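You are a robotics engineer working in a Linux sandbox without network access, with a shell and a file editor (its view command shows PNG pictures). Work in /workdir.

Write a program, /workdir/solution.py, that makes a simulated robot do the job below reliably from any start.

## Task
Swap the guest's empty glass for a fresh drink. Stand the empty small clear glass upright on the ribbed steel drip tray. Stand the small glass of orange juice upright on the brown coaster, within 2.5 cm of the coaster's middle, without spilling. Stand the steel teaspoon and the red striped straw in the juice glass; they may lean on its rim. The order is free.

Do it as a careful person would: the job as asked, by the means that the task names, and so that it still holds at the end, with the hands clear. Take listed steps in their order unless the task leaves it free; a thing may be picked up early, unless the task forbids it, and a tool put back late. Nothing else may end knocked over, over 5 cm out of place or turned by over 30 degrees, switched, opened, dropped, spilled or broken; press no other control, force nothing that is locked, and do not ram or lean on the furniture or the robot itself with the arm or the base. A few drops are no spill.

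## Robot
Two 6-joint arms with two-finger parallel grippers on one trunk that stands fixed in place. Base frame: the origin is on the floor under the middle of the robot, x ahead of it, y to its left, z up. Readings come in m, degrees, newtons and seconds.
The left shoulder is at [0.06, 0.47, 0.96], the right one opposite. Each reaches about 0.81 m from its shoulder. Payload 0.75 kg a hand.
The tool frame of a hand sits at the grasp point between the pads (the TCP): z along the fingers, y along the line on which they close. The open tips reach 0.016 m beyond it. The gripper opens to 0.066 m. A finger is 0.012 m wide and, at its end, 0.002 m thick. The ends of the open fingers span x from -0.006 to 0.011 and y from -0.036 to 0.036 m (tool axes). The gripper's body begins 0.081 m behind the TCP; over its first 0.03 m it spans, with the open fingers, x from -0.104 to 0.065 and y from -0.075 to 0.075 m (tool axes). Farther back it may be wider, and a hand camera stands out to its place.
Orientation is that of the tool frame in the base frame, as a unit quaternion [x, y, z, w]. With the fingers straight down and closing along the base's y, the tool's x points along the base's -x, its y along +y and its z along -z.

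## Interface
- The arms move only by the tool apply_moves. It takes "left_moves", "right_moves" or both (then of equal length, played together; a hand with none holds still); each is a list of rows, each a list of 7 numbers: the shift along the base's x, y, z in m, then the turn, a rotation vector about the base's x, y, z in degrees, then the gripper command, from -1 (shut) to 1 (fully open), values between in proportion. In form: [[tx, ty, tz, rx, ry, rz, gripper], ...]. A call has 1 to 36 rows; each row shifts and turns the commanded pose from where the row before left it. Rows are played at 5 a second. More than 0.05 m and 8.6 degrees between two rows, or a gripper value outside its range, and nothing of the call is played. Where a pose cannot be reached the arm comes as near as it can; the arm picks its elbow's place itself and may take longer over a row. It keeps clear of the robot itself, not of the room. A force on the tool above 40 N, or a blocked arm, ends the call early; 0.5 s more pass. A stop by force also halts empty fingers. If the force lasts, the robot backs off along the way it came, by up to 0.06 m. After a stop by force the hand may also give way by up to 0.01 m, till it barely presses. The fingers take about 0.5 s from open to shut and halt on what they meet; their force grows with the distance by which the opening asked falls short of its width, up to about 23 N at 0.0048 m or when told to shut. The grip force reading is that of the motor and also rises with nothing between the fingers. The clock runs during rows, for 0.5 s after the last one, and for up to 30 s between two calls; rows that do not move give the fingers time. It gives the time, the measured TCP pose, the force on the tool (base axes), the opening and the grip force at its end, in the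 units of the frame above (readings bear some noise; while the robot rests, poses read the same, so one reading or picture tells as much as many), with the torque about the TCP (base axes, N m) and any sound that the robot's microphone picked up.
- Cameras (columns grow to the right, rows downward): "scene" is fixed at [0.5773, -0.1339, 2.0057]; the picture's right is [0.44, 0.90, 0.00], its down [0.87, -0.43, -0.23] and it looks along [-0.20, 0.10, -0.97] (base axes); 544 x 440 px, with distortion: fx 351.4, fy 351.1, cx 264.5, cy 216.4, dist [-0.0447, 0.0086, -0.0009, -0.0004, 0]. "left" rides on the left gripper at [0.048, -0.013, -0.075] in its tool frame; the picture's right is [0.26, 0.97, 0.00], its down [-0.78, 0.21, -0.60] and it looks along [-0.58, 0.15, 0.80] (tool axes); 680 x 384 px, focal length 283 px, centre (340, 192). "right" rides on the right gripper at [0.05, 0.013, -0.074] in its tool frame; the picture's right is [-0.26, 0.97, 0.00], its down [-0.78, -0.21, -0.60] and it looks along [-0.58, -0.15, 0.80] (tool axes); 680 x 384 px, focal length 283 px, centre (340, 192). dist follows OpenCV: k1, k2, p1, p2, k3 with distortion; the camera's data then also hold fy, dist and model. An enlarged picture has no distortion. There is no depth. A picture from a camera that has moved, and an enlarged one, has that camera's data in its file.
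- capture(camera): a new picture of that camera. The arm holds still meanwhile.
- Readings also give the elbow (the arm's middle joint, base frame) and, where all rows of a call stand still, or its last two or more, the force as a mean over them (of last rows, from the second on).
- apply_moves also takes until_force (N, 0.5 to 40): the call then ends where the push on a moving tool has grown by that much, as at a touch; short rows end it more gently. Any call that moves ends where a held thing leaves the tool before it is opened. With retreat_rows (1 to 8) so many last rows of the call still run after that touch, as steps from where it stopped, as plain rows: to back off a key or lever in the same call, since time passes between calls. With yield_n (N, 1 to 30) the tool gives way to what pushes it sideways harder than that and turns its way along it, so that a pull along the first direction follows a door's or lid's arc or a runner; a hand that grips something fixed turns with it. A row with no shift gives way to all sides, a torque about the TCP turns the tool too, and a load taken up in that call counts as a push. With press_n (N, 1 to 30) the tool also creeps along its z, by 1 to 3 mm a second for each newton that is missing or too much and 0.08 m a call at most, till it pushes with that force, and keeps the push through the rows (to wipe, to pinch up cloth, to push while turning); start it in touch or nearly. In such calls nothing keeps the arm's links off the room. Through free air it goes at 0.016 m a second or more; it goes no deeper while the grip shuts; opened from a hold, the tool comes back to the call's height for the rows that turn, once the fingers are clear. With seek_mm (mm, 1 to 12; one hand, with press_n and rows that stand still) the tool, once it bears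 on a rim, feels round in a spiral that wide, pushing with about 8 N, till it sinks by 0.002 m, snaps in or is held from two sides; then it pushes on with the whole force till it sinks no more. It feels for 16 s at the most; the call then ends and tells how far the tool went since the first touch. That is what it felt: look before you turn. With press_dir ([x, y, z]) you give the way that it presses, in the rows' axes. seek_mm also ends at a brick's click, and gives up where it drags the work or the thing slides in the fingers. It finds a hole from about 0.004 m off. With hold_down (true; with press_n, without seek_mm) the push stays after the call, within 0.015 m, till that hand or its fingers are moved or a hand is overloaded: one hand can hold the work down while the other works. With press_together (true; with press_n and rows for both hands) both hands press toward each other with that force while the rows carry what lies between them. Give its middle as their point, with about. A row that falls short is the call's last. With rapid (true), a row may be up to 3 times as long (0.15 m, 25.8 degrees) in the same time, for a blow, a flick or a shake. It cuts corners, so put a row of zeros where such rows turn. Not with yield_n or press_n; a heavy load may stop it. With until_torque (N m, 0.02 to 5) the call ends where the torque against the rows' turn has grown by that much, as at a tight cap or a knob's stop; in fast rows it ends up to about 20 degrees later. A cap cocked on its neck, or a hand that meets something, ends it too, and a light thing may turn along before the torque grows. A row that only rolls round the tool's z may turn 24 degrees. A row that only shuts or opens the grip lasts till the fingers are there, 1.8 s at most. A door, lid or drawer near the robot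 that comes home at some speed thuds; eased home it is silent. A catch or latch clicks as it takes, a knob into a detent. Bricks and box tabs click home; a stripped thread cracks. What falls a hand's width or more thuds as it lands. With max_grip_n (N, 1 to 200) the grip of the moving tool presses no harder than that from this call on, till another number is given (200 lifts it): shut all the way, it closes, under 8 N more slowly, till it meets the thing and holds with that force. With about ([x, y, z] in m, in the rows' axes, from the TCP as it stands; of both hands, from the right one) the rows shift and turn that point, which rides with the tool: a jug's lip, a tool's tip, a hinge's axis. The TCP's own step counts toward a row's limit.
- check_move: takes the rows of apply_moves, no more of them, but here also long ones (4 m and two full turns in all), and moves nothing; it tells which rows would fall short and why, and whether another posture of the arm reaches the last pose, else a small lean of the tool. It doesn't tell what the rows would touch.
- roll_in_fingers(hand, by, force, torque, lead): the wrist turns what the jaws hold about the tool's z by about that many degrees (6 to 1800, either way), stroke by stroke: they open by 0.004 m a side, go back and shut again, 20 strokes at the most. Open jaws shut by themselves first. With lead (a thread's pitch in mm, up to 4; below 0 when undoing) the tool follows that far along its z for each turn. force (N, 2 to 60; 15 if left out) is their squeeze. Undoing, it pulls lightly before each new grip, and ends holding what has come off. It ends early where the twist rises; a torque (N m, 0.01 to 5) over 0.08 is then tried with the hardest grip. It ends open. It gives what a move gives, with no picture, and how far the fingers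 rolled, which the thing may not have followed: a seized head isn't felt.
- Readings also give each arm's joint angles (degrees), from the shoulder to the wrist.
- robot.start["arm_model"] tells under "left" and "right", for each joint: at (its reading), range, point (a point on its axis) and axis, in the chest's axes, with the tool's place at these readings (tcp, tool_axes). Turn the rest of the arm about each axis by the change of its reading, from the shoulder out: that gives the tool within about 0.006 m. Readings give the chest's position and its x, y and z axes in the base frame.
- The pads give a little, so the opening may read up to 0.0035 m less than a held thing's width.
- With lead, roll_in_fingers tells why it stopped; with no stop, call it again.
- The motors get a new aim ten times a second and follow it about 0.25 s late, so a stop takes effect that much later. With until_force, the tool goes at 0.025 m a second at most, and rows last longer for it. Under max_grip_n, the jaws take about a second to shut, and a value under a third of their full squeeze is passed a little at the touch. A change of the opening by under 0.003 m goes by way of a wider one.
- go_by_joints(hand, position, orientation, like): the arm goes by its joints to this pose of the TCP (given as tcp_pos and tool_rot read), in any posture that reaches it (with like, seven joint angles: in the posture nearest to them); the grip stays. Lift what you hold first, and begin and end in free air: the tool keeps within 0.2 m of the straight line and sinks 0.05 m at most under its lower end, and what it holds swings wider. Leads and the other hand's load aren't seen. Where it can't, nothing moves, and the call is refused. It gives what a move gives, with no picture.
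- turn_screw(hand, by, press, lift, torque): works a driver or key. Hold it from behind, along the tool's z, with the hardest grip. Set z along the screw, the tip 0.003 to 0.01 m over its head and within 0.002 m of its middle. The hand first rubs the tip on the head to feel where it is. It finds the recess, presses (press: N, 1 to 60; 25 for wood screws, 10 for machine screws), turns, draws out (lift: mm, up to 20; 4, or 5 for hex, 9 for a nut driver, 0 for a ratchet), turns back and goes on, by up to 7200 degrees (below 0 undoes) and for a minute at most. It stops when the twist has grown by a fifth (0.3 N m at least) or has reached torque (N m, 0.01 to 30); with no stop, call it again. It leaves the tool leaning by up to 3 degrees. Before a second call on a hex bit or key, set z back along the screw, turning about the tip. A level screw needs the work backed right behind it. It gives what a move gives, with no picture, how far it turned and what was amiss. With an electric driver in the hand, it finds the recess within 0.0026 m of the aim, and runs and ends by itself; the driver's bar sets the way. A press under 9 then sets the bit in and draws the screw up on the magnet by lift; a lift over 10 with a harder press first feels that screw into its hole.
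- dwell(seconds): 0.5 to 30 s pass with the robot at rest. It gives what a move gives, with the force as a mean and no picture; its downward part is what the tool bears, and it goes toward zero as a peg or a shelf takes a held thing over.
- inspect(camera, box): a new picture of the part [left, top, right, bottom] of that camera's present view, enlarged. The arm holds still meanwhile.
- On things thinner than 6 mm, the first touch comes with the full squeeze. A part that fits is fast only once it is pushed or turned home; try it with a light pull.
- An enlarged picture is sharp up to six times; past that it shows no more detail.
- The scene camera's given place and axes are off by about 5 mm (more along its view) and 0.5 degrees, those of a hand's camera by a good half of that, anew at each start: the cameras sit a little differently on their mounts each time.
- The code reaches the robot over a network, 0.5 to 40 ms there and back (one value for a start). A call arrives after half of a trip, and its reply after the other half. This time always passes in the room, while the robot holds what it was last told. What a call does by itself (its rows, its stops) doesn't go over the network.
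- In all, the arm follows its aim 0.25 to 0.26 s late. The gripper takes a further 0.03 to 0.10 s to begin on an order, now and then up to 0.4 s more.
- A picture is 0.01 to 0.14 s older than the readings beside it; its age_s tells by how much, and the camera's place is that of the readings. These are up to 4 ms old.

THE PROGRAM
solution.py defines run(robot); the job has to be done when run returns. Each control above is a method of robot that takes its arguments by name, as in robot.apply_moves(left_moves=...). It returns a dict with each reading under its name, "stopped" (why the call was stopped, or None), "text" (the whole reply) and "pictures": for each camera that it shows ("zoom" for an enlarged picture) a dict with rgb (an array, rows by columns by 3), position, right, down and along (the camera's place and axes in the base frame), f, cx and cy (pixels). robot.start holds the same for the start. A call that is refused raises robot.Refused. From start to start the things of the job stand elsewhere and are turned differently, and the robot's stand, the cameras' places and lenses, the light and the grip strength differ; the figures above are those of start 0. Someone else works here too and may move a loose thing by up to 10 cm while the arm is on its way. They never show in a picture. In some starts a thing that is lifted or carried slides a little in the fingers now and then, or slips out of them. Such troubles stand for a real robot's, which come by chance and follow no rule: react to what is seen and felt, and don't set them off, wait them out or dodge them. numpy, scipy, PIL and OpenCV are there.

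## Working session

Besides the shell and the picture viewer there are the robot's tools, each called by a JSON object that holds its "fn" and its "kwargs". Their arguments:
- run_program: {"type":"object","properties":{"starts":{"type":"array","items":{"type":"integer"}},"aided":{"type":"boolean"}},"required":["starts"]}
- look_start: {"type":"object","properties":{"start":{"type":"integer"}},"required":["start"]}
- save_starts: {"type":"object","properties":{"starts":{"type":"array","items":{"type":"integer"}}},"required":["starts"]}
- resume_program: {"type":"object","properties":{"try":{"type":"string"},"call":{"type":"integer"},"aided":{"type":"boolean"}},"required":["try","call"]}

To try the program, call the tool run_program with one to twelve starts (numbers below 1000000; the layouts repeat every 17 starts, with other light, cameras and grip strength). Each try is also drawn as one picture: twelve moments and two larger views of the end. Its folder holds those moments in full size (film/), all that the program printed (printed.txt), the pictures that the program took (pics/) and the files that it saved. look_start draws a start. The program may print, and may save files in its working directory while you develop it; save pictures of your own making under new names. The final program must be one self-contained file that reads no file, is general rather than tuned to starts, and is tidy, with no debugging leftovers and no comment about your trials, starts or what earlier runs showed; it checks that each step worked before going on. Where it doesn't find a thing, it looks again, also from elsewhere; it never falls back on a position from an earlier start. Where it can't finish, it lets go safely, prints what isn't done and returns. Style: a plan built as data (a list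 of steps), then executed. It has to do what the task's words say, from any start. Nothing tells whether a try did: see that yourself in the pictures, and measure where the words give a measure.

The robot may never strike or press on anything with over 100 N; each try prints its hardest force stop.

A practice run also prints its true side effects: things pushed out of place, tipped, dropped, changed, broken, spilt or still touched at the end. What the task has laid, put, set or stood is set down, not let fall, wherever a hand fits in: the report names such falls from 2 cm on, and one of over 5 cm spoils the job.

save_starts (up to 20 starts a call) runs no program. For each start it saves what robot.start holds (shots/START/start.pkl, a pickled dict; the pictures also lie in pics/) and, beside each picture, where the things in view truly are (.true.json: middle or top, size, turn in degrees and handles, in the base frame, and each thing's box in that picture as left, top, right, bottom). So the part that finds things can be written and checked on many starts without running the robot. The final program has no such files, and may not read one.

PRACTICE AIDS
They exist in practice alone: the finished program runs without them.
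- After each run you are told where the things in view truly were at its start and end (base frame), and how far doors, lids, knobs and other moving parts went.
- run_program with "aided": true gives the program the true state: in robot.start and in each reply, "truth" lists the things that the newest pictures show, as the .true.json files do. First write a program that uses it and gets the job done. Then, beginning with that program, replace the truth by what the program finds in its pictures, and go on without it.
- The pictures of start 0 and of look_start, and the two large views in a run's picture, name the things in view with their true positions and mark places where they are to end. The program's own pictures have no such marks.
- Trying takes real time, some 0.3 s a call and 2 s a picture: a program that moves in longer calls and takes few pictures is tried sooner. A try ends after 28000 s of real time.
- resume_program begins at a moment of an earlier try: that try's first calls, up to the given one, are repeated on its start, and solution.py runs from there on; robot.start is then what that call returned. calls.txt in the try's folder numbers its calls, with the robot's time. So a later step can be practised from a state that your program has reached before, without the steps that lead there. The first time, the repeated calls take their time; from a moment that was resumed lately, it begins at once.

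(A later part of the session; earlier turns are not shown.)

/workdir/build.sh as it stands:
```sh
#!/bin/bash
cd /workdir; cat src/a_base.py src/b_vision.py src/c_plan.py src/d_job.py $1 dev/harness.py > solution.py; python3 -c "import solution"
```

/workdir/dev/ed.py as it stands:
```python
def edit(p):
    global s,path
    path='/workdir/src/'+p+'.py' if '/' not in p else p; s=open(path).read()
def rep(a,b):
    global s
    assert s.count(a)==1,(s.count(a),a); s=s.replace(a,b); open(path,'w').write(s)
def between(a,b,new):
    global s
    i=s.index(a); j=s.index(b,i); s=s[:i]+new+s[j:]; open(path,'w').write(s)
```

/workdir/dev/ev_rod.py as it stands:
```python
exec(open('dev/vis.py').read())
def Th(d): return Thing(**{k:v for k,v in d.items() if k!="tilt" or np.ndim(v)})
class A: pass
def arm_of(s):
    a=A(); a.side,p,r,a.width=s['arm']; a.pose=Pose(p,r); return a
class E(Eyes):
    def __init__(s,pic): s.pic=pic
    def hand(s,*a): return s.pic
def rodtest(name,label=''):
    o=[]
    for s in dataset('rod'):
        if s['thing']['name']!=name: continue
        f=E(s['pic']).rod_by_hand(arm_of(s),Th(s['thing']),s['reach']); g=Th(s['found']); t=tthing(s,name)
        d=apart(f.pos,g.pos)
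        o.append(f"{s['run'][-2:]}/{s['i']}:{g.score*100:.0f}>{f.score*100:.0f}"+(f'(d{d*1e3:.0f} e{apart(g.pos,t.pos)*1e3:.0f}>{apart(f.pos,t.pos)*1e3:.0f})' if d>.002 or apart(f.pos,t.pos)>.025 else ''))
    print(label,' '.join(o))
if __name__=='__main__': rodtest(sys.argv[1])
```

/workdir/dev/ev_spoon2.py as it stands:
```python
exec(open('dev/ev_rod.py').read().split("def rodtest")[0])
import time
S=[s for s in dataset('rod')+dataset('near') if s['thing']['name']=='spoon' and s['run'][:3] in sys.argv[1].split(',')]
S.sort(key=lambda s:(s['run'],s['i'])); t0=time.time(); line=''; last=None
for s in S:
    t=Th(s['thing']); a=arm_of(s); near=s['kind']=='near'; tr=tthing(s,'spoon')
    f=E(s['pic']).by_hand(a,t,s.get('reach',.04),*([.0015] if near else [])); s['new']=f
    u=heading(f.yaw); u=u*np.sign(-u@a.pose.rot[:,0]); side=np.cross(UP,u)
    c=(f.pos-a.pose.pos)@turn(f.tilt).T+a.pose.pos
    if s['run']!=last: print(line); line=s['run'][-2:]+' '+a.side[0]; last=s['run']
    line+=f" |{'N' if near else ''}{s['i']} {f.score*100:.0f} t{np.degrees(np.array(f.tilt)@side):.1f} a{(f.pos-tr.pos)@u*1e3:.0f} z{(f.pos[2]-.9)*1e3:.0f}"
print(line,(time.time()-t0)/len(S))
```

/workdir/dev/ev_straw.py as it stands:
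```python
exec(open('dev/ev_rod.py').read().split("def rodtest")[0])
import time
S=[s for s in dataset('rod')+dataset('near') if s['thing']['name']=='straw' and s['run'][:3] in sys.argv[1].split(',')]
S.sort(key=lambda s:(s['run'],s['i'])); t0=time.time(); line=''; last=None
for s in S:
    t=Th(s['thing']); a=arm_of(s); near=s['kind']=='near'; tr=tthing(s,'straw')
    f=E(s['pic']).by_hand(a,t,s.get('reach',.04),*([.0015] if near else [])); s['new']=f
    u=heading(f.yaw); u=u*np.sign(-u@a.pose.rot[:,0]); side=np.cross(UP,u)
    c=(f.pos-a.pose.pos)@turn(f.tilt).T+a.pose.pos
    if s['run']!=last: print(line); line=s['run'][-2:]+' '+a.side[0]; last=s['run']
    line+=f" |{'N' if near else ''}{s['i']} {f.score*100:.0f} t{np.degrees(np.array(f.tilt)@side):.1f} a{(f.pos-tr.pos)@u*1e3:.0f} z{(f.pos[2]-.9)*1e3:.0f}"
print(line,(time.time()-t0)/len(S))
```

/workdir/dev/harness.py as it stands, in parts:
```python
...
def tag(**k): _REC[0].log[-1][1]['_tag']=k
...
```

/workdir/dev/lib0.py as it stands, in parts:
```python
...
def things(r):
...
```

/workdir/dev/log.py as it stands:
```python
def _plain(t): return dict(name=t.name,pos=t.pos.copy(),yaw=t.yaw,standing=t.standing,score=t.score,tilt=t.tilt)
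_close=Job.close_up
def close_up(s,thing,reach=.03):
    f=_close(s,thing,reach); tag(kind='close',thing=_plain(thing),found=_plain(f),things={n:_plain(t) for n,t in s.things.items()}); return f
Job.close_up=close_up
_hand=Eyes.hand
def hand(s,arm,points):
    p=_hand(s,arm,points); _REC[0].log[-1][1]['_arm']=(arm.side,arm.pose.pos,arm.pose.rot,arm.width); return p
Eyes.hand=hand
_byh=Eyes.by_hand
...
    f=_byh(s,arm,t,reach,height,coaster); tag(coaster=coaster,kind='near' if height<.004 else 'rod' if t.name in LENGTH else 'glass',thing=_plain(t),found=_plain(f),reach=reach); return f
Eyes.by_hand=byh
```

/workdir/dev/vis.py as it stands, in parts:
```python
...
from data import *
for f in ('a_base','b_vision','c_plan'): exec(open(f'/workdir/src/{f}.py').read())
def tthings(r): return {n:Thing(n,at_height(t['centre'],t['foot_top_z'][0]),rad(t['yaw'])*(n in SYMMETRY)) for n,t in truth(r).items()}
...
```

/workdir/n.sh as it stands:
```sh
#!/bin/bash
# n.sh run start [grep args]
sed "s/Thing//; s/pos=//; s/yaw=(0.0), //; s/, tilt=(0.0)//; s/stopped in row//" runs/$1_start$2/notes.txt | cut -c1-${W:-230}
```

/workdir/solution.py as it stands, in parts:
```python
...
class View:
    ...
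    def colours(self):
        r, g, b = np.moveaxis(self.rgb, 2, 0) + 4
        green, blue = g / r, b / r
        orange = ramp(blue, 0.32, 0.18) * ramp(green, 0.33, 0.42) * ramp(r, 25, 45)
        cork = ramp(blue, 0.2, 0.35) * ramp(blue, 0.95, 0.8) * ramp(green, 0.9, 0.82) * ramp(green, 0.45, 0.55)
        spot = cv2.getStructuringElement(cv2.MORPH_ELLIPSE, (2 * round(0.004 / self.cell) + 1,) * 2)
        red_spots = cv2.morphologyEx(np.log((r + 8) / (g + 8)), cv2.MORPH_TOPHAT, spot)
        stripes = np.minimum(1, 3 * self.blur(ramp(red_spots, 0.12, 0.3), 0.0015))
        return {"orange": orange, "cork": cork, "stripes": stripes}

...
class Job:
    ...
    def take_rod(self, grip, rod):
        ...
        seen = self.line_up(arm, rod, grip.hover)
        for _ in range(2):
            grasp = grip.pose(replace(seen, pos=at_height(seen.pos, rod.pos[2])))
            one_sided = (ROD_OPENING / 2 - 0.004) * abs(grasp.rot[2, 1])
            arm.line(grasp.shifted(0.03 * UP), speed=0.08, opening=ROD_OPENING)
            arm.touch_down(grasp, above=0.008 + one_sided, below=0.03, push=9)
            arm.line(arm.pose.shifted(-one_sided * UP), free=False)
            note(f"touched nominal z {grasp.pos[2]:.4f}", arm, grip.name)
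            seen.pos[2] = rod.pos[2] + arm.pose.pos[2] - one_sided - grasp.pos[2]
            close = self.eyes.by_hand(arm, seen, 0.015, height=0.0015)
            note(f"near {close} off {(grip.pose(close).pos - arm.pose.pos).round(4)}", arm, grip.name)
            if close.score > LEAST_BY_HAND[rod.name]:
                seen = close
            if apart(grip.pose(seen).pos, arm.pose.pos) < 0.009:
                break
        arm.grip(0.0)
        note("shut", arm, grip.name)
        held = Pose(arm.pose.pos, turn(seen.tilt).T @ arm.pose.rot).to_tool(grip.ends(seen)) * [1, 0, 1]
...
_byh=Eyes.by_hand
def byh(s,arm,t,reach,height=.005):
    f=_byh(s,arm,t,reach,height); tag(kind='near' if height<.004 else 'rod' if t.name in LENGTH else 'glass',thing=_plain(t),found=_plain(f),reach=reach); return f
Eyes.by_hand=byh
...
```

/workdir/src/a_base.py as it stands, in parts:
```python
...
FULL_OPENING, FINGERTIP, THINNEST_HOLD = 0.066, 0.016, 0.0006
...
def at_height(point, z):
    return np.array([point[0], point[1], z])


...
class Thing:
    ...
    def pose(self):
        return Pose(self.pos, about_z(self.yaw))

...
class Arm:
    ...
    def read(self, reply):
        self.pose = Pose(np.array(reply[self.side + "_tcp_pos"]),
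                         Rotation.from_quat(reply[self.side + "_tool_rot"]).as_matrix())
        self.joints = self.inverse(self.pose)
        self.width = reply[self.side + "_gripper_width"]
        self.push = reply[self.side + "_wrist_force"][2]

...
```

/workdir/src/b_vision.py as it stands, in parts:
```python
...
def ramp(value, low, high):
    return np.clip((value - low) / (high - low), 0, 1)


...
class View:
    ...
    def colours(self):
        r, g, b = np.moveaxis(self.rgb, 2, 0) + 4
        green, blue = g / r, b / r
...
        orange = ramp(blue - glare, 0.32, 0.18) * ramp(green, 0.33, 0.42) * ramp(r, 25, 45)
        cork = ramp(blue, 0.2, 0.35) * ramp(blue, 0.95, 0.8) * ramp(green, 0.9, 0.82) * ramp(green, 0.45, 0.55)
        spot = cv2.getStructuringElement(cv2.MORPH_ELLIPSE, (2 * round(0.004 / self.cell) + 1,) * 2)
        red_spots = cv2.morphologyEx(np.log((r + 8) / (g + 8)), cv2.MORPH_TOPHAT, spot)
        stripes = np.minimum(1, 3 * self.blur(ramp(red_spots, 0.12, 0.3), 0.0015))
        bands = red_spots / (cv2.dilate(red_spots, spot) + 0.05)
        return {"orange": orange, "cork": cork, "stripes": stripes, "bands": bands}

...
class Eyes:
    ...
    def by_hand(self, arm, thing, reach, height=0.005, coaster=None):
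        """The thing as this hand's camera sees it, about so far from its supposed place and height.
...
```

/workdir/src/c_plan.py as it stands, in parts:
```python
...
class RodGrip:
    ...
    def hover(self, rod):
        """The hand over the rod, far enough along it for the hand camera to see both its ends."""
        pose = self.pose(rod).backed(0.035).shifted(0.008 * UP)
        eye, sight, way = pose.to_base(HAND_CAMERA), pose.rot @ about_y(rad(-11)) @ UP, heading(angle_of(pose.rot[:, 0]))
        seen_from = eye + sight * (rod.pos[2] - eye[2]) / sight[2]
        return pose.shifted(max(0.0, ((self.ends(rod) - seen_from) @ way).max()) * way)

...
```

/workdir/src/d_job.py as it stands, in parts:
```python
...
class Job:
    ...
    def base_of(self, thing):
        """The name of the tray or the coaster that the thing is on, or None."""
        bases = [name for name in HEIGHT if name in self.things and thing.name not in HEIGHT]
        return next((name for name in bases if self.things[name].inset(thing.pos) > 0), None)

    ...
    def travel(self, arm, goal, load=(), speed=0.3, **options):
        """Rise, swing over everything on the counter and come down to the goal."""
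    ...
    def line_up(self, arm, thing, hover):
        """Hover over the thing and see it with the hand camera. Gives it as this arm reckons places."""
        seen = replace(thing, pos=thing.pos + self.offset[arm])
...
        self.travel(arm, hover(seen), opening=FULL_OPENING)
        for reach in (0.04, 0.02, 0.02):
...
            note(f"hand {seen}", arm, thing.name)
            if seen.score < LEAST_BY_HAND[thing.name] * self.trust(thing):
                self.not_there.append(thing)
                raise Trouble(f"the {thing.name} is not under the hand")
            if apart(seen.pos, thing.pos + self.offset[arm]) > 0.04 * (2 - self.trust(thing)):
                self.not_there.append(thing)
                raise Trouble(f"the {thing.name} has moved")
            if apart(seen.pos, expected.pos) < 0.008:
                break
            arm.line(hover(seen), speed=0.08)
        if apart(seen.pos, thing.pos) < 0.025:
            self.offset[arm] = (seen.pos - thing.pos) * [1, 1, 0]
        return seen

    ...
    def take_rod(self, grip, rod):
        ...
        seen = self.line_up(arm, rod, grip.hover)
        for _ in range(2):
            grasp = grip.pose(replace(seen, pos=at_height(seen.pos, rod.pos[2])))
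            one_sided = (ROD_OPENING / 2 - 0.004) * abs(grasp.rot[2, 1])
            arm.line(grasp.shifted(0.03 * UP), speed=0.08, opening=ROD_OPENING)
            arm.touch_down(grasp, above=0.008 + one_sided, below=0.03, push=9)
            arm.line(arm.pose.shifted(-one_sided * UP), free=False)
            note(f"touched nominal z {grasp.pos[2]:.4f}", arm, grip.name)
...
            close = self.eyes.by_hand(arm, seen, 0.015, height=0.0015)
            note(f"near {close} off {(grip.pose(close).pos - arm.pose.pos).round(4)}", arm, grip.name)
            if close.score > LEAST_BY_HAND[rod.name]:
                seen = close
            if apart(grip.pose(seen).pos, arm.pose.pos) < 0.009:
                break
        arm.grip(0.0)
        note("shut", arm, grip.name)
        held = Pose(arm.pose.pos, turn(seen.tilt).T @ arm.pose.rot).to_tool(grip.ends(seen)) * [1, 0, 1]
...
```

```bash
cd /workdir && cat > /tmp/p5.py <<'E'
exec(open('/workdir/dev/ed.py').read()); edit('b_vision')
rep('''        orange = ramp(blue, 0.32, 0.18) * ramp''','''        glare = 0.2 * ramp(r, 245, 258)
        orange = ramp(blue - glare, 0.32, 0.18) * ramp''')
edit('d_job')
rep('''        seen = replace(thing, pos=thing.pos + self.offset[arm])
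        self.travel(arm, hover(seen), opening=FULL_OPENING)
        for reach in (0.04, 0.02, 0.02):
            expected, seen = seen, self.eyes.by_hand(arm, replace(seen, pos=at_height(seen.pos, thing.pos[2])), reach)
''','''        seen = replace(thing, pos=thing.pos + self.offset[arm])
        served = thing.name == "juice" and self.base_of(thing) == "coaster"
        coaster = self.things["coaster"].pos - thing.pos if served else None
        self.travel(arm, hover(seen), opening=FULL_OPENING)
        for reach in (0.04, 0.02, 0.02):
            expected = replace(seen, pos=at_height(seen.pos, thing.pos[2]))
            seen = self.eyes.by_hand(arm, expected, reach, coaster=coaster)
''')
rep('''            seen.pos[2] = rod.pos[2] + arm.pose.pos[2] - one_sided - grasp.pos[2]
''','''            seen = replace(seen, pos=at_height(seen.pos, rod.pos[2] + arm.pose.pos[2] - one_sided - grasp.pos[2]))
''')
edit('/workdir/dev/log.py')
rep('def byh(s,arm,t,reach,height=.005):','def byh(s,arm,t,reach,height=.005,coaster=None):')
rep('f=_byh(s,arm,t,reach,height); tag(','f=_byh(s,arm,t,reach,height,coaster); tag(coaster=coaster,')
E
python3 /tmp/p5.py && sed "s/'straw'/'spoon'/g" dev/ev_straw.py > dev/ev_spoon2.py && python3 dev/ev_spoon2.py 011,010
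```

```text
46 r |77 68 t-0.9 a-5 z1 |110 65 t-1.0 a2 z10
47 r |77 67 t-0.7 a-5 z5
48 r |81 64 t-0.3 a-6 z5 |83 62 t-0.1 a-5 z5
49 r |76 64 t0.3 a-19 z6 |99 66 t0.6 a-5 z2 |101 66 t-0.0 a-4 z4
50 r |78 71 t0.8 a-10 z5 |80 67 t0.4 a-9 z6
51 r |77 77 t-1.9 a-4 z3 |79 74 t-1.4 a-3 z3 |99 70 t-0.5 a-5 z4 |101 74 t-0.5 a-4 z6 |130 68 t0.4 a-8 z2 |132 66 t0.0 a-9 z2
52 r |75 69 t0.8 a-7 z-3 |77 64 t1.3 a-7 z-2 |109 59 t-4.2 a-7 z-7 |141 64 t-0.1 a-10 z-1 |169 59 t-1.9 a-7 z1
53 l |74 73 t-2.8 a-9 z8 |76 66 t-2.8 a3 z5
54 r |74 62 t-2.1 a-2 z4 |76 67 t-3.1 a4 z0 |103 69 t2.1 a-2 z0
55 r |81 68 t-3.1 a2 z1 |114 63 t-5.3 a-1 z2 |116 59 t-4.9 a3 z2
56 r |103 74 t2.4 a7 z-3 |105 72 t2.1 a9 z-5 |135 70 t-3.6 a5 z3 |137 69 t-3.6 a7 z2
61 r |222 73 t1.1 a-1 z2 |253 76 t-6.8 a-12 z-1 |279 53 t7.6 a5 z-4 |281 51 t1.6 a-30 z-3 |338 43 t-1.4 a107 z3
33 r |78 69 t1.3 a-9 z5 |80 68 t1.0 a-10 z4 |N88 65 t0.5 a-6 z1
50 r |82 73 t1.2 a-11 z7 |84 65 t0.4 a-11 z7 |N91 63 t-0.5 a-5 z3
51 r |74 77 t-2.1 a-5 z3 |76 75 t-1.6 a-6 z5 |N83 80 t-1.9 a-1 z3 |110 67 t-3.7 a-5 z3 |112 69 t-3.2 a-4 z4 |N119 58 t-3.2 a-3 z4
54 r |75 66 t-1.8 a0 z4 |77 67 t-2.5 a-0 z4 |N84 59 t-2.2 a1 z4 |107 70 t1.9 a-2 z1 |N115 60 t0.8 a-0 z-1
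56 r |78 74 t2.3 a8 z-4 |80 71 t2.1 a7 z-2 |N89 63 t3.8 a8 z-1 |117 66 t-2.1 a9 z6 |119 67 t-4.6 a7 z2 |N127 74 t-3.7 a7 z2
61 r |98 74 t1.0 a-1 z2 |N107 48 t1.8 a4 z1 |149 57 t0.3 a-1 z-3 |N157 63 t0.9 a-2 z-1 2.818423582957341
```

```bash
cd /workdir && ./build.sh dev/log.py && rm -rf /tmp/src_012 && cp -r src /tmp/src_012
```

```text
(no output)
```

{"fn": "run_program", "kwargs": {"starts": [62,63,64,65,66,67,68,69,70,71,72,78], "aided": true}}

```text
start 62: the program ran to its end; ended at 348 s after 227 calls; force stops 0; side effects: none; picture: runs/012_start62/film.png
truly, at the start (base frame, m): small glass middle [0.46, 0.249, 0.949], turned -90.0 degrees; steel drip tray middle [0.607, 0.442, 0.905], turned -154.0 degrees; small glass middle [0.588, 0.089, 0.943], turned -5.0 degrees; coaster middle [0.46, 0.249, 0.903], turned -90.0 degrees; teaspoon middle [0.539, -0.075, 0.907], turned -105.0 degrees; small glass top [0.588, 0.089, 0.908], turned -5.0 degrees; paper straw middle [0.534, -0.227, 0.903], turned 5.0 degrees
truly, at the end (base frame, m): small glass middle [0.609, 0.435, 0.954], turned -31.0 degrees; steel drip tray middle [0.607, 0.442, 0.905], turned -154.0 degrees; small glass middle [0.471, 0.242, 0.949], turned 19.0 degrees; coaster middle [0.462, 0.247, 0.903], turned -91.0 degrees; teaspoon middle [0.482, 0.229, 0.97], turned 121.0 degrees; small glass top [0.471, 0.242, 0.914], turned 19.0 degrees; paper straw middle [0.469, 0.205, 0.998], turned -80.0 degrees
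all done

start 63: the program ran to its end; ended at 275 s after 172 calls; force stops 0; side effects: none; picture: runs/012_start63/film.png
truly, at the start (base frame, m): small glass middle [0.375, 0.14, 0.949], turned -90.0 degrees; steel drip tray middle [0.519, 0.295, 0.905], turned 84.0 degrees; small glass middle [0.498, -0.028, 0.943], turned -159.0 degrees; coaster middle [0.375, 0.14, 0.903], turned -90.0 degrees; teaspoon middle [0.528, -0.139, 0.907], turned 163.0 degrees; small glass top [0.498, -0.028, 0.908], turned -159.0 degrees; paper straw middle [0.53, -0.272, 0.903], turned -144.0 degrees
truly, at the end (base frame, m): small glass middle [0.515, 0.288, 0.954], turned -76.0 degrees; steel drip tray middle [0.519, 0.295, 0.905], turned 84.0 degrees; small glass middle [0.373, 0.146, 0.949], turned -164.0 degrees; coaster middle [0.376, 0.141, 0.903], turned -90.0 degrees; teaspoon middle [0.365, 0.161, 0.97], turned -51.0 degrees; small glass top [0.373, 0.146, 0.914], turned -164.0 degrees; paper straw middle [0.336, 0.136, 0.998], turned 175.0 degrees
all done

start 64: the program ran to its end; ended at 267 s after 166 calls; force stops 0; side effects: none; picture: runs/012_start64/film.png
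truly, at the start (base frame, m): small glass middle [0.46, -0.045, 0.949], turned -90.0 degrees; steel drip tray middle [0.459, 0.134, 0.905], turned -174.0 degrees; small glass middle [0.558, -0.133, 0.943], turned -99.0 degrees; coaster middle [0.46, -0.045, 0.903], turned -90.0 degrees; teaspoon middle [0.487, -0.323, 0.907], turned 10.0 degrees; small glass top [0.558, -0.133, 0.908], turned -99.0 degrees; paper straw middle [0.588, -0.468, 0.903], turned 17.0 degrees
truly, at the end (base frame, m): small glass middle [0.457, 0.125, 0.954], turned -124.0 degrees; steel drip tray middle [0.459, 0.134, 0.905], turned -174.0 degrees; small glass middle [0.464, -0.047, 0.949], turned -87.0 degrees; coaster middle [0.461, -0.045, 0.903], turned -90.0 degrees; teaspoon middle [0.481, -0.052, 0.97], turned 173.0 degrees; small glass top [0.464, -0.047, 0.914], turned -87.0 degrees; paper straw middle [0.479, -0.082, 0.999], turned 124.0 degrees
stand the teaspoon in the juice: the spoon is not under the hand
all done

start 65: the program ran to its end; ended at 254 s after 151 calls; force stops 0; side effects: none; picture: runs/012_start65/film.png
truly, at the start (base frame, m): small glass middle [0.41, -0.03, 0.949], turned -90.0 degrees; steel drip tray middle [0.519, 0.247, 0.905], turned -135.0 degrees; small glass middle [0.515, -0.129, 0.943], turned -145.0 degrees; coaster middle [0.41, -0.03, 0.903], turned -90.0 degrees; teaspoon middle [0.472, -0.323, 0.907], turned 7.0 degrees; small glass top [0.515, -0.129, 0.908], turned -145.0 degrees; paper straw middle [0.585, -0.411, 0.903], turned 6.0 degrees
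truly, at the end (base frame, m): small glass middle [0.517, 0.23, 0.954], turned -79.0 degrees; steel drip tray middle [0.519, 0.247, 0.905], turned -135.0 degrees; small glass middle [0.407, -0.031, 0.949], turned -135.0 degrees; coaster middle [0.41, -0.03, 0.903], turned -90.0 degrees; teaspoon middle [0.424, -0.027, 0.97], turned -163.0 degrees; small glass top [0.407, -0.031, 0.914], turned -135.0 degrees; paper straw middle [0.433, -0.059, 1.0], turned 147.0 degrees
all done

start 66: the program ran to its end; ended at 236 s after 159 calls; force stops 0; side effects: none; picture: runs/012_start66/film.png
truly, at the start (base frame, m): small glass middle [0.46, -0.006, 0.949], turned -90.0 degrees; steel drip tray middle [0.473, 0.198, 0.905], turned -171.0 degrees; small glass middle [0.501, -0.133, 0.943], turned 121.0 degrees; coaster middle [0.46, -0.006, 0.903], turned -90.0 degrees; teaspoon middle [0.569, -0.286, 0.907], turned -13.0 degrees; small glass top [0.501, -0.133, 0.908], turned 121.0 degrees; paper straw middle [0.551, -0.407, 0.903], turned -48.0 degrees
truly, at the end (base frame, m): small glass middle [0.47, 0.176, 0.954], turned -54.0 degrees; steel drip tray middle [0.473, 0.198, 0.905], turned -171.0 degrees; small glass middle [0.464, -0.01, 0.949], turned 169.0 degrees; coaster middle [0.462, -0.006, 0.903], turned -90.0 degrees; teaspoon middle [0.457, 0.006, 0.97], turned -57.0 degrees; small glass top [0.464, -0.01, 0.914], turned 169.0 degrees; paper straw middle [0.428, -0.007, 0.998], turned -20.0 degrees
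all done

start 67: the program ran to its end; ended at 263 s after 166 calls; force stops 0; side effects: none; picture: runs/012_start67/film.png
truly, at the start (base frame, m): small glass middle [0.46, 0.135, 0.949], turned -90.0 degrees; steel drip tray middle [0.547, 0.433, 0.905], turned -178.0 degrees; small glass middle [0.426, 0.012, 0.943], turned 52.0 degrees; coaster middle [0.46, 0.135, 0.903], turned -90.0 degrees; teaspoon middle [0.528, -0.073, 0.907], turned 1.0 degrees; small glass top [0.426, 0.012, 0.908], turned 52.0 degrees; paper straw middle [0.508, -0.354, 0.903], turned -138.0 degrees
truly, at the end (base frame, m): small glass middle [0.549, 0.43, 0.954], turned -60.0 degrees; steel drip tray middle [0.547, 0.433, 0.905], turned -178.0 degrees; small glass middle [0.468, 0.126, 0.949], turned 106.0 degrees; coaster middle [0.46, 0.135, 0.903], turned -90.0 degrees; teaspoon middle [0.458, 0.108, 0.971], turned 35.0 degrees; small glass top [0.467, 0.126, 0.914], turned 106.0 degrees; paper straw middle [0.485, 0.1, 0.997], turned -55.0 degrees
all done

start 68: the program ran to its end; ended at 321 s after 205 calls; force stops 0; side effects: none; picture: runs/012_start68/film.png
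truly, at the start (base frame, m): small glass middle [0.499, 0.14, 0.949], turned -90.0 degrees; steel drip tray middle [0.404, 0.347, 0.905], turned -178.0 degrees; small glass middle [0.466, 0.025, 0.943], turned -66.0 degrees; coaster middle [0.499, 0.14, 0.903], turned -90.0 degrees; teaspoon middle [0.51, -0.19, 0.907], turned -96.0 degrees; small glass top [0.466, 0.025, 0.908], turned -66.0 degrees; paper straw middle [0.68, -0.281, 0.903], turned 139.0 degrees
truly, at the end (base frame, m): small glass middle [0.41, 0.351, 0.954], turned -98.0 degrees; steel drip tray middle [0.404, 0.347, 0.905], turned -178.0 degrees; small glass middle [0.512, 0.148, 0.949], turned -60.0 degrees; coaster middle [0.499, 0.14, 0.903], turned -90.0 degrees; teaspoon middle [0.53, 0.148, 0.972], turned 155.0 degrees; small glass top [0.512, 0.148, 0.914], turned -60.0 degrees; paper straw middle [0.547, 0.117, 1.005], turned -47.0 degrees
stand the teaspoon in the juice: the left arm stopped: stopped in row 9 (left hand): the held thing left the tool; the commanded pose is now the measured one
stand the straw in the juice: the right arm stopped: stopped in row 14 (right hand): the held thing left the tool; the commanded pose is now the measured one
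stand the straw in the juice: no arm can take the straw to the juice
not done: stand the straw in the juice

start 69: the program ran to its end; ended at 312 s after 195 calls; force stops 0; side effects: none; picture: runs/012_start69/film.png
truly, at the start (base frame, m): small glass middle [0.46, 0.144, 0.949], turned -90.0 degrees; steel drip tray middle [0.614, 0.279, 0.905], turned -174.0 degrees; small glass middle [0.435, -0.067, 0.943], turned -152.0 degrees; coaster middle [0.46, 0.144, 0.903], turned -90.0 degrees; teaspoon middle [0.596, -0.103, 0.907], turned -151.0 degrees; small glass top [0.435, -0.067, 0.908], turned -152.0 degrees; paper straw middle [0.529, -0.282, 0.903], turned -118.0 degrees
truly, at the end (base frame, m): small glass middle [0.606, 0.277, 0.954], turned -74.0 degrees; steel drip tray middle [0.614, 0.279, 0.905], turned -174.0 degrees; small glass middle [0.472, 0.138, 0.949], turned -107.0 degrees; coaster middle [0.46, 0.144, 0.903], turned -90.0 degrees; teaspoon middle [0.467, 0.122, 0.972], turned 72.0 degrees; paper straw middle [0.446, 0.131, 1.0], turned -174.0 degrees
stand the teaspoon in the juice: the spoon is not under the hand
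all done

start 70: the program ran to its end; ended at 279 s after 175 calls; force stops 0; side effects: none; picture: runs/012_start70/film.png
truly, at the start (base frame, m): small glass middle [0.46, 0.256, 0.949], turned -90.0 degrees; steel drip tray middle [0.552, 0.464, 0.905], turned 44.0 degrees; small glass middle [0.516, 0.079, 0.943], turned -47.0 degrees; coaster middle [0.46, 0.256, 0.903], turned -90.0 degrees; teaspoon middle [0.5, -0.014, 0.907], turned 0.0 degrees; small glass top [0.516, 0.079, 0.908], turned -47.0 degrees; paper straw middle [0.552, -0.2, 0.903], turned 51.0 degrees
truly, at the end (base frame, m): small glass middle [0.565, 0.463, 0.954], turned -56.0 degrees; steel drip tray middle [0.552, 0.464, 0.905], turned 44.0 degrees; small glass middle [0.464, 0.248, 0.949], turned -50.0 degrees; coaster middle [0.461, 0.255, 0.903], turned -90.0 degrees; teaspoon middle [0.48, 0.248, 0.97], turned 174.0 degrees; small glass top [0.464, 0.248, 0.914], turned -50.0 degrees; paper straw middle [0.488, 0.277, 0.999], turned 30.0 degrees
all done

start 71: the program ran to its end; ended at 303 s after 204 calls; force stops 0; side effects: none; picture: runs/012_start71/film.png
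truly, at the start (base frame, m): small glass middle [0.41, 0.264, 0.949], turned -90.0 degrees; steel drip tray middle [0.449, 0.495, 0.905], turned 136.0 degrees; small glass middle [0.395, 0.162, 0.943], turned -106.0 degrees; coaster middle [0.41, 0.264, 0.903], turned -90.0 degrees; teaspoon middle [0.472, -0.003, 0.907], turned 37.0 degrees; small glass top [0.395, 0.162, 0.908], turned -106.0 degrees; paper straw middle [0.495, -0.137, 0.903], turned -5.0 degrees
truly, at the end (base frame, m): small glass middle [0.455, 0.509, 0.954], turned -48.0 degrees; steel drip tray middle [0.449, 0.495, 0.905], turned 136.0 degrees; small glass middle [0.419, 0.269, 0.949], turned -93.0 degrees; coaster middle [0.411, 0.263, 0.903], turned -90.0 degrees; teaspoon middle [0.434, 0.258, 0.97], turned 130.0 degrees; small glass top [0.419, 0.269, 0.914], turned -93.0 degrees; paper straw middle [0.441, 0.269, 1.003], turned -168.0 degrees
all done

start 72: the program ran to its end; ended at 394 s after 247 calls; force stops 0; side effects: none; picture: runs/012_start72/film.png
truly, at the start (base frame, m): small glass middle [0.46, 0.156, 0.949], turned -90.0 degrees; steel drip tray middle [0.525, 0.368, 0.905], turned 152.0 degrees; small glass middle [0.418, -0.017, 0.943], turned -60.0 degrees; coaster middle [0.46, 0.156, 0.903], turned -90.0 degrees; teaspoon middle [0.544, -0.14, 0.907], turned 137.0 degrees; small glass top [0.418, -0.017, 0.908], turned -60.0 degrees; paper straw middle [0.557, -0.302, 0.903], turned -44.0 degrees
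truly, at the end (base frame, m): small glass middle [0.534, 0.354, 0.954], turned -66.0 degrees; steel drip tray middle [0.525, 0.368, 0.905], turned 152.0 degrees; small glass middle [0.464, 0.146, 0.949], turned -33.0 degrees; coaster middle [0.461, 0.155, 0.903], turned -90.0 degrees; teaspoon middle [0.471, 0.128, 0.972], turned 141.0 degrees; small glass top [0.464, 0.146, 0.914], turned -33.0 degrees; paper straw middle [0.444, 0.121, 0.996], turned 54.0 degrees
stand the teaspoon in the juice: the right arm stopped: stopped in row 8 (right hand): the held thing left the tool; the commanded pose is now the measured one
stand the teaspoon in the juice: the left arm stopped: stopped in row 9 (left hand): the held thing left the tool; the commanded pose is now the measured one
all done

start 78: the program ran to its end; ended at 599 s after 412 calls; force stops 0; side effects: none; picture: runs/012_start78/film.png
truly, at the start (base frame, m): small glass middle [0.585, 0.14, 0.949], turned -90.0 degrees; steel drip tray middle [0.603, 0.42, 0.905], turned 153.0 degrees; small glass middle [0.469, -0.084, 0.943], turned 70.0 degrees; coaster middle [0.585, 0.14, 0.903], turned -90.0 degrees; teaspoon middle [0.64, -0.144, 0.907], turned -157.0 degrees; small glass top [0.469, -0.084, 0.908], turned 70.0 degrees; paper straw middle [0.592, -0.286, 0.903], turned -128.0 degrees
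truly, at the end (base frame, m): small glass middle [0.622, 0.434, 0.954], turned -57.0 degrees; steel drip tray middle [0.603, 0.42, 0.905], turned 153.0 degrees; small glass middle [0.599, 0.161, 0.949], turned 87.0 degrees; coaster middle [0.595, 0.134, 0.903], turned -94.0 degrees; teaspoon middle [0.601, 0.178, 0.97], turned -101.0 degrees; small glass top [0.599, 0.161, 0.914], turned 87.0 degrees; paper straw middle [0.578, 0.201, 1.004], turned -64.0 degrees
stand the straw in the juice: the juice has moved
not done: stand the juice on the coaster
```

```bash
cd /workdir && python3 dev/foot.py 012 | grep -v spoon; W=215 ./n.sh 012 68 | tail -42 | grep -vE "look \('(tray|empty|coaster)"
```

```text
62 straw l p30 tilt nan | foot-glass radial 2 side -1 = 3 z 0 | foot-mine -3 9 el 3 yaw 6
63 straw r p20 tilt nan | foot-glass radial -1 side -5 = 5 z -5 | foot-mine 0 1 el 1 yaw 4
64 straw r p20 tilt nan | foot-glass radial -1 side -1 = 1 z -1 | foot-mine -7 8 el 1 yaw 6
65 straw r p20 tilt nan | foot-glass radial 7 side 0 = 7 z -7 | foot-mine 17 5 el -5 yaw 3
66 straw r p20 tilt nan | foot-glass radial 2 side -4 = 5 z 1 | foot-mine 7 -1 el -4 yaw 0
67 straw r p10 tilt nan | foot-glass radial -1 side -0 = 2 z 7 | foot-mine 4 -2 el 1 yaw -1
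69 straw r p10 tilt nan | foot-glass radial 1 side -6 = 6 z 1 | foot-mine 0 -6 el 2 yaw 0
70 straw l p30 tilt nan | foot-glass radial -6 side 1 = 6 z -2 | foot-mine 3 -4 el -1 yaw 0
71 straw l p30 tilt nan | foot-glass radial 1 side 5 = 5 z 0 | foot-mine -2 16 el 2 yaw 12
72 straw r p30 tilt nan | foot-glass radial -1 side -4 = 4 z -1 | foot-mine -9 3 el 4 yaw 4
78 straw l p30 tilt nan | foot-glass radial -5 side -5 = 7 z -3 | foot-mine -12 5 el 1 yaw -8
mean [-4.3 -1.5 -2.3 -4.3  0.9] rms [ 8.7  4.1  4.5 10.9  7.6]
[118 178s c62] look ('juice', ([0.509, 0.154, 0.906]), score=2.201, tilt=(0.0, 0.0, 0.0)) | true [0.512, 0.148, 0.949] yaw -60.0 tilt 0 z [0.906, 0.991]
[120 178s c62] look ('straw', ([ 0.679, -0.276,  0.9  ]), yaw=(-0.733), score=1.415, tilt=(0.0, 0.0, 0.0)) | true [0.68, -0.281, 0.903] yaw 139.0 tilt 0 z [0.9, 0.906]
[133 178s c76] look ('spoon', ([ 0.448, -0.045,  0.9  ]), yaw=(-1.588), score=1.807, tilt=(0.0, 0.0, 0.0)) | true [0.45, -0.051, 0.907] yaw -91.0 tilt 13 z [0.897, 0.918]
[137 202s c79] hand ('juice', ([0.510 , 0.146, 0.908]), yaw=(0.000), score=0.947, tilt=((-0.045), (0.008), 0.0)) tcp [0.535, 0.144, 1.102] miss [1, -4, -9] w 65.9 | true [0.512, 0.148, 0.949] yaw -60.0 tilt 0 z [0.9
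[137 202s c79] rod spoon left flip False pitch 20 roll 7 from 0.096
[139 209s c81] hand ('spoon', ([ 0.454, -0.051,  0.899]), yaw=(-1.551), score=0.536, tilt=((-0.083), (0.046), 0.0)) tcp [0.443, 0.013, 0.956] miss [-3, 1, -2] w 65.9 | true [0.45, -0.051, 0.907] yaw -91.0 tilt 13 z 
[144 216s c82] touched nominal z 0.917 tcp [0.452, -0.021, 0.923] miss [0, 0, 1] w 30.2 | true [0.45, -0.051, 0.907] yaw -91.0 tilt 13 z [0.897, 0.918]
[145 216s c85] near ('spoon', ([ 0.450, -0.051,  0.905]), yaw=(-1.552), score=0.557, tilt=((-0.030), (0.127), 0.0)) off [-0.003  0.000 -0.    ] tcp [0.452, -0.021, 0.923] miss [0, 0, 1] w 30.2 | true [0.45, -0.051, 
[146 220s c85] shut tcp [0.452, -0.022, 0.923] miss [0, 0, 1] w 1.8 | true [0.451, -0.05, 0.91] yaw -102.0 tilt 78 z [0.89, 0.931]
[147 222s c85] lifted tcp [0.451, -0.021, 0.946] miss [-1, 0, -1] w 1.8 | true [0.451, -0.05, 0.934] yaw -102.0 tilt 79 z [0.913, 0.954] | mine [0.453, -0.051, 0.937] yaw -89 el -1 footz 0.939
[150 230s c85] entry tcp [0.537, 0.142, 1.111] miss [0, 0, -1] w 1.8 | true [0.536, 0.147, 1.079] yaw 153.0 tilt 100 z [1.01, 1.147] | mine [0.535, 0.142, 1.08] yaw 180 el 69 footz 1.015
[151 230s c85] still ('juice', ([0.51 , 0.153, 0.906]), score=1.136, tilt=(0.0, 0.0, 0.0)) | true [0.512, 0.148, 0.949] yaw -60.0 tilt 0 z [0.906, 0.991]
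[153 233s c85] final tcp [0.526, 0.145, 1.026] miss [-1, 1, 7] w 1.8 | true [0.526, 0.15, 0.993] yaw 152.0 tilt 100 z [0.924, 1.062] | mine [0.524, 0.144, 0.995] yaw -180 el 69 footz 0.929
[154 235s c85] released tcp [0.526, 0.144, 1.024] miss [-2, 0, 6] w 24.6 | true [0.53, 0.148, 0.972] yaw 155.0 tilt 91 z [0.907, 1.037]
[156 244s c85] parked tcp [0.266, 0.647, 1.135] miss [0, 3, 15] w 24.6 | true [0.53, 0.148, 0.972] yaw 155.0 tilt 91 z [0.907, 1.037]
[159 244s c85] look ('juice', ([0.509, 0.153, 0.906]), score=1.994, tilt=(0.0, 0.0, 0.0)) | true [0.512, 0.148, 0.949] yaw -60.0 tilt 0 z [0.906, 0.991]
[161 244s c86] look ('straw', ([ 0.679, -0.276,  0.9  ]), yaw=(-0.733), score=1.411, tilt=(0.0, 0.0, 0.0)) | true [0.68, -0.281, 0.903] yaw 139.0 tilt 0 z [0.9, 0.906]
[162 244s c86] look ('spoon', ([0.509, 0.153, 0.906]), yaw=(1.919), standing=True, score=0.978, tilt=(0.0, 0.0, 0.0)) | true [0.53, 0.148, 0.972] yaw 155.0 tilt 91 z [0.907, 1.037]
[162 244s c94] direct 5.4 relayed 8.3 ('straw', ([ 0.62, -0.28,  0.9 ]), yaw=(0.392), score=0.0, tilt=(0.0, 0.0, 0.0))
[166 262s c97] hand ('juice', ([0.506 , 0.156, 0.909]), yaw=(-0.000), score=0.692, tilt=((-0.047), (0.013), 0.0)) tcp [0.434, 0.122, 1.142] miss [1, 3, -13] w 65.8 | true [0.512, 0.148, 0.949] yaw -60.0 tilt 0 z [0.
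[168 266s c100] hand ('juice', ([0.504, 0.155, 0.909]), yaw=(-0.000), score=0.729, tilt=((-0.044), (0.001), 0.0)) tcp [0.426, 0.12, 1.141] miss [3, 4, -15] w 65.8 | true [0.512, 0.148, 0.949] yaw -60.0 tilt 0 z [0.9
[168 266s c100] rod straw right flip False pitch 30 roll 7 from 0.160
[171 278s c102] hand ('straw', ([ 0.682, -0.274,  0.901]), yaw=(-0.675), score=0.718, tilt=((0.016), (0.002), 0.0)) tcp [0.595, -0.214, 0.967] miss [-2, -4, 12] w 65.8 | true [0.68, -0.281, 0.903] yaw 139.0 tilt 0 z
[173 282s c104] hand ('straw', ([ 0.682, -0.275,  0.900]), yaw=(-0.674), score=0.719, tilt=((0.023), (-0.004), 0.0)) tcp [0.601, -0.218, 0.961] miss [-1, -3, 4] w 65.8 | true [0.68, -0.281, 0.903] yaw 139.0 tilt 0 z
[179 289s c104] touched nominal z 0.917 tcp [0.629, -0.234, 0.921] miss [0, 0, 1] w 30.2 | true [0.68, -0.281, 0.903] yaw 139.0 tilt 0 z [0.9, 0.906]
[180 289s c107] near ('straw', ([ 0.680, -0.274,  0.900]), yaw=(-0.676), score=0.669, tilt=((0.003), (0.010), 0.0)) off [-0.002  0.001  -0.003] tcp [0.629, -0.234, 0.921] miss [0, 0, 1] w 30.2 | true [0.68, -0.281, 
[181 293s c107] shut tcp [0.629, -0.234, 0.92] miss [0, 0, 1] w 4.6 | true [0.681, -0.28, 0.903] yaw 138.0 tilt 8 z [0.9, 0.906]
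[182 294s c107] lifted tcp [0.63, -0.231, 0.953] miss [2, 3, 6] w 4.6 | true [0.682, -0.277, 0.935] yaw 138.0 tilt 9 z [0.931, 0.94] | mine [0.683, -0.27, 0.936] yaw -38 el 1 footz 0.934
[184 305s c107] TROUBLE the right arm stopped:  14 (right hand): the held thing left the tool; the commanded pose is now the measured one | true [0.547, 0.117, 1.005] yaw -47.0 tilt 131 z [0.938, 1.072]
[190 315s c107] look ('juice', ([0.51 , 0.153, 0.906]), score=1.910, tilt=(0.0, 0.0, 0.0)) | true [0.512, 0.148, 0.949] yaw -60.0 tilt 0 z [0.906, 0.991]
[204 315s c112] look ('straw', ([0.554, 0.091, 0.9  ]), yaw=(-0.925), score=1.422, tilt=(0.0, 0.0, 0.0)) | true [0.547, 0.117, 1.005] yaw -47.0 tilt 131 z [0.938, 1.072]
[205 315s c113] look ('spoon', ([0.51 , 0.153, 0.906]), yaw=(-0.698), standing=True, score=0.995, tilt=(0.0, 0.0, 0.0)) | true [0.53, 0.148, 0.972] yaw 155.0 tilt 91 z [0.907, 1.037]
[205 315s c118] direct inf relayed inf None
[205 315s c118] TROUBLE no arm can take the straw to the juice | true [0.547, 0.117, 1.005] yaw -47.0 tilt 131 z [0.938, 1.072]
```

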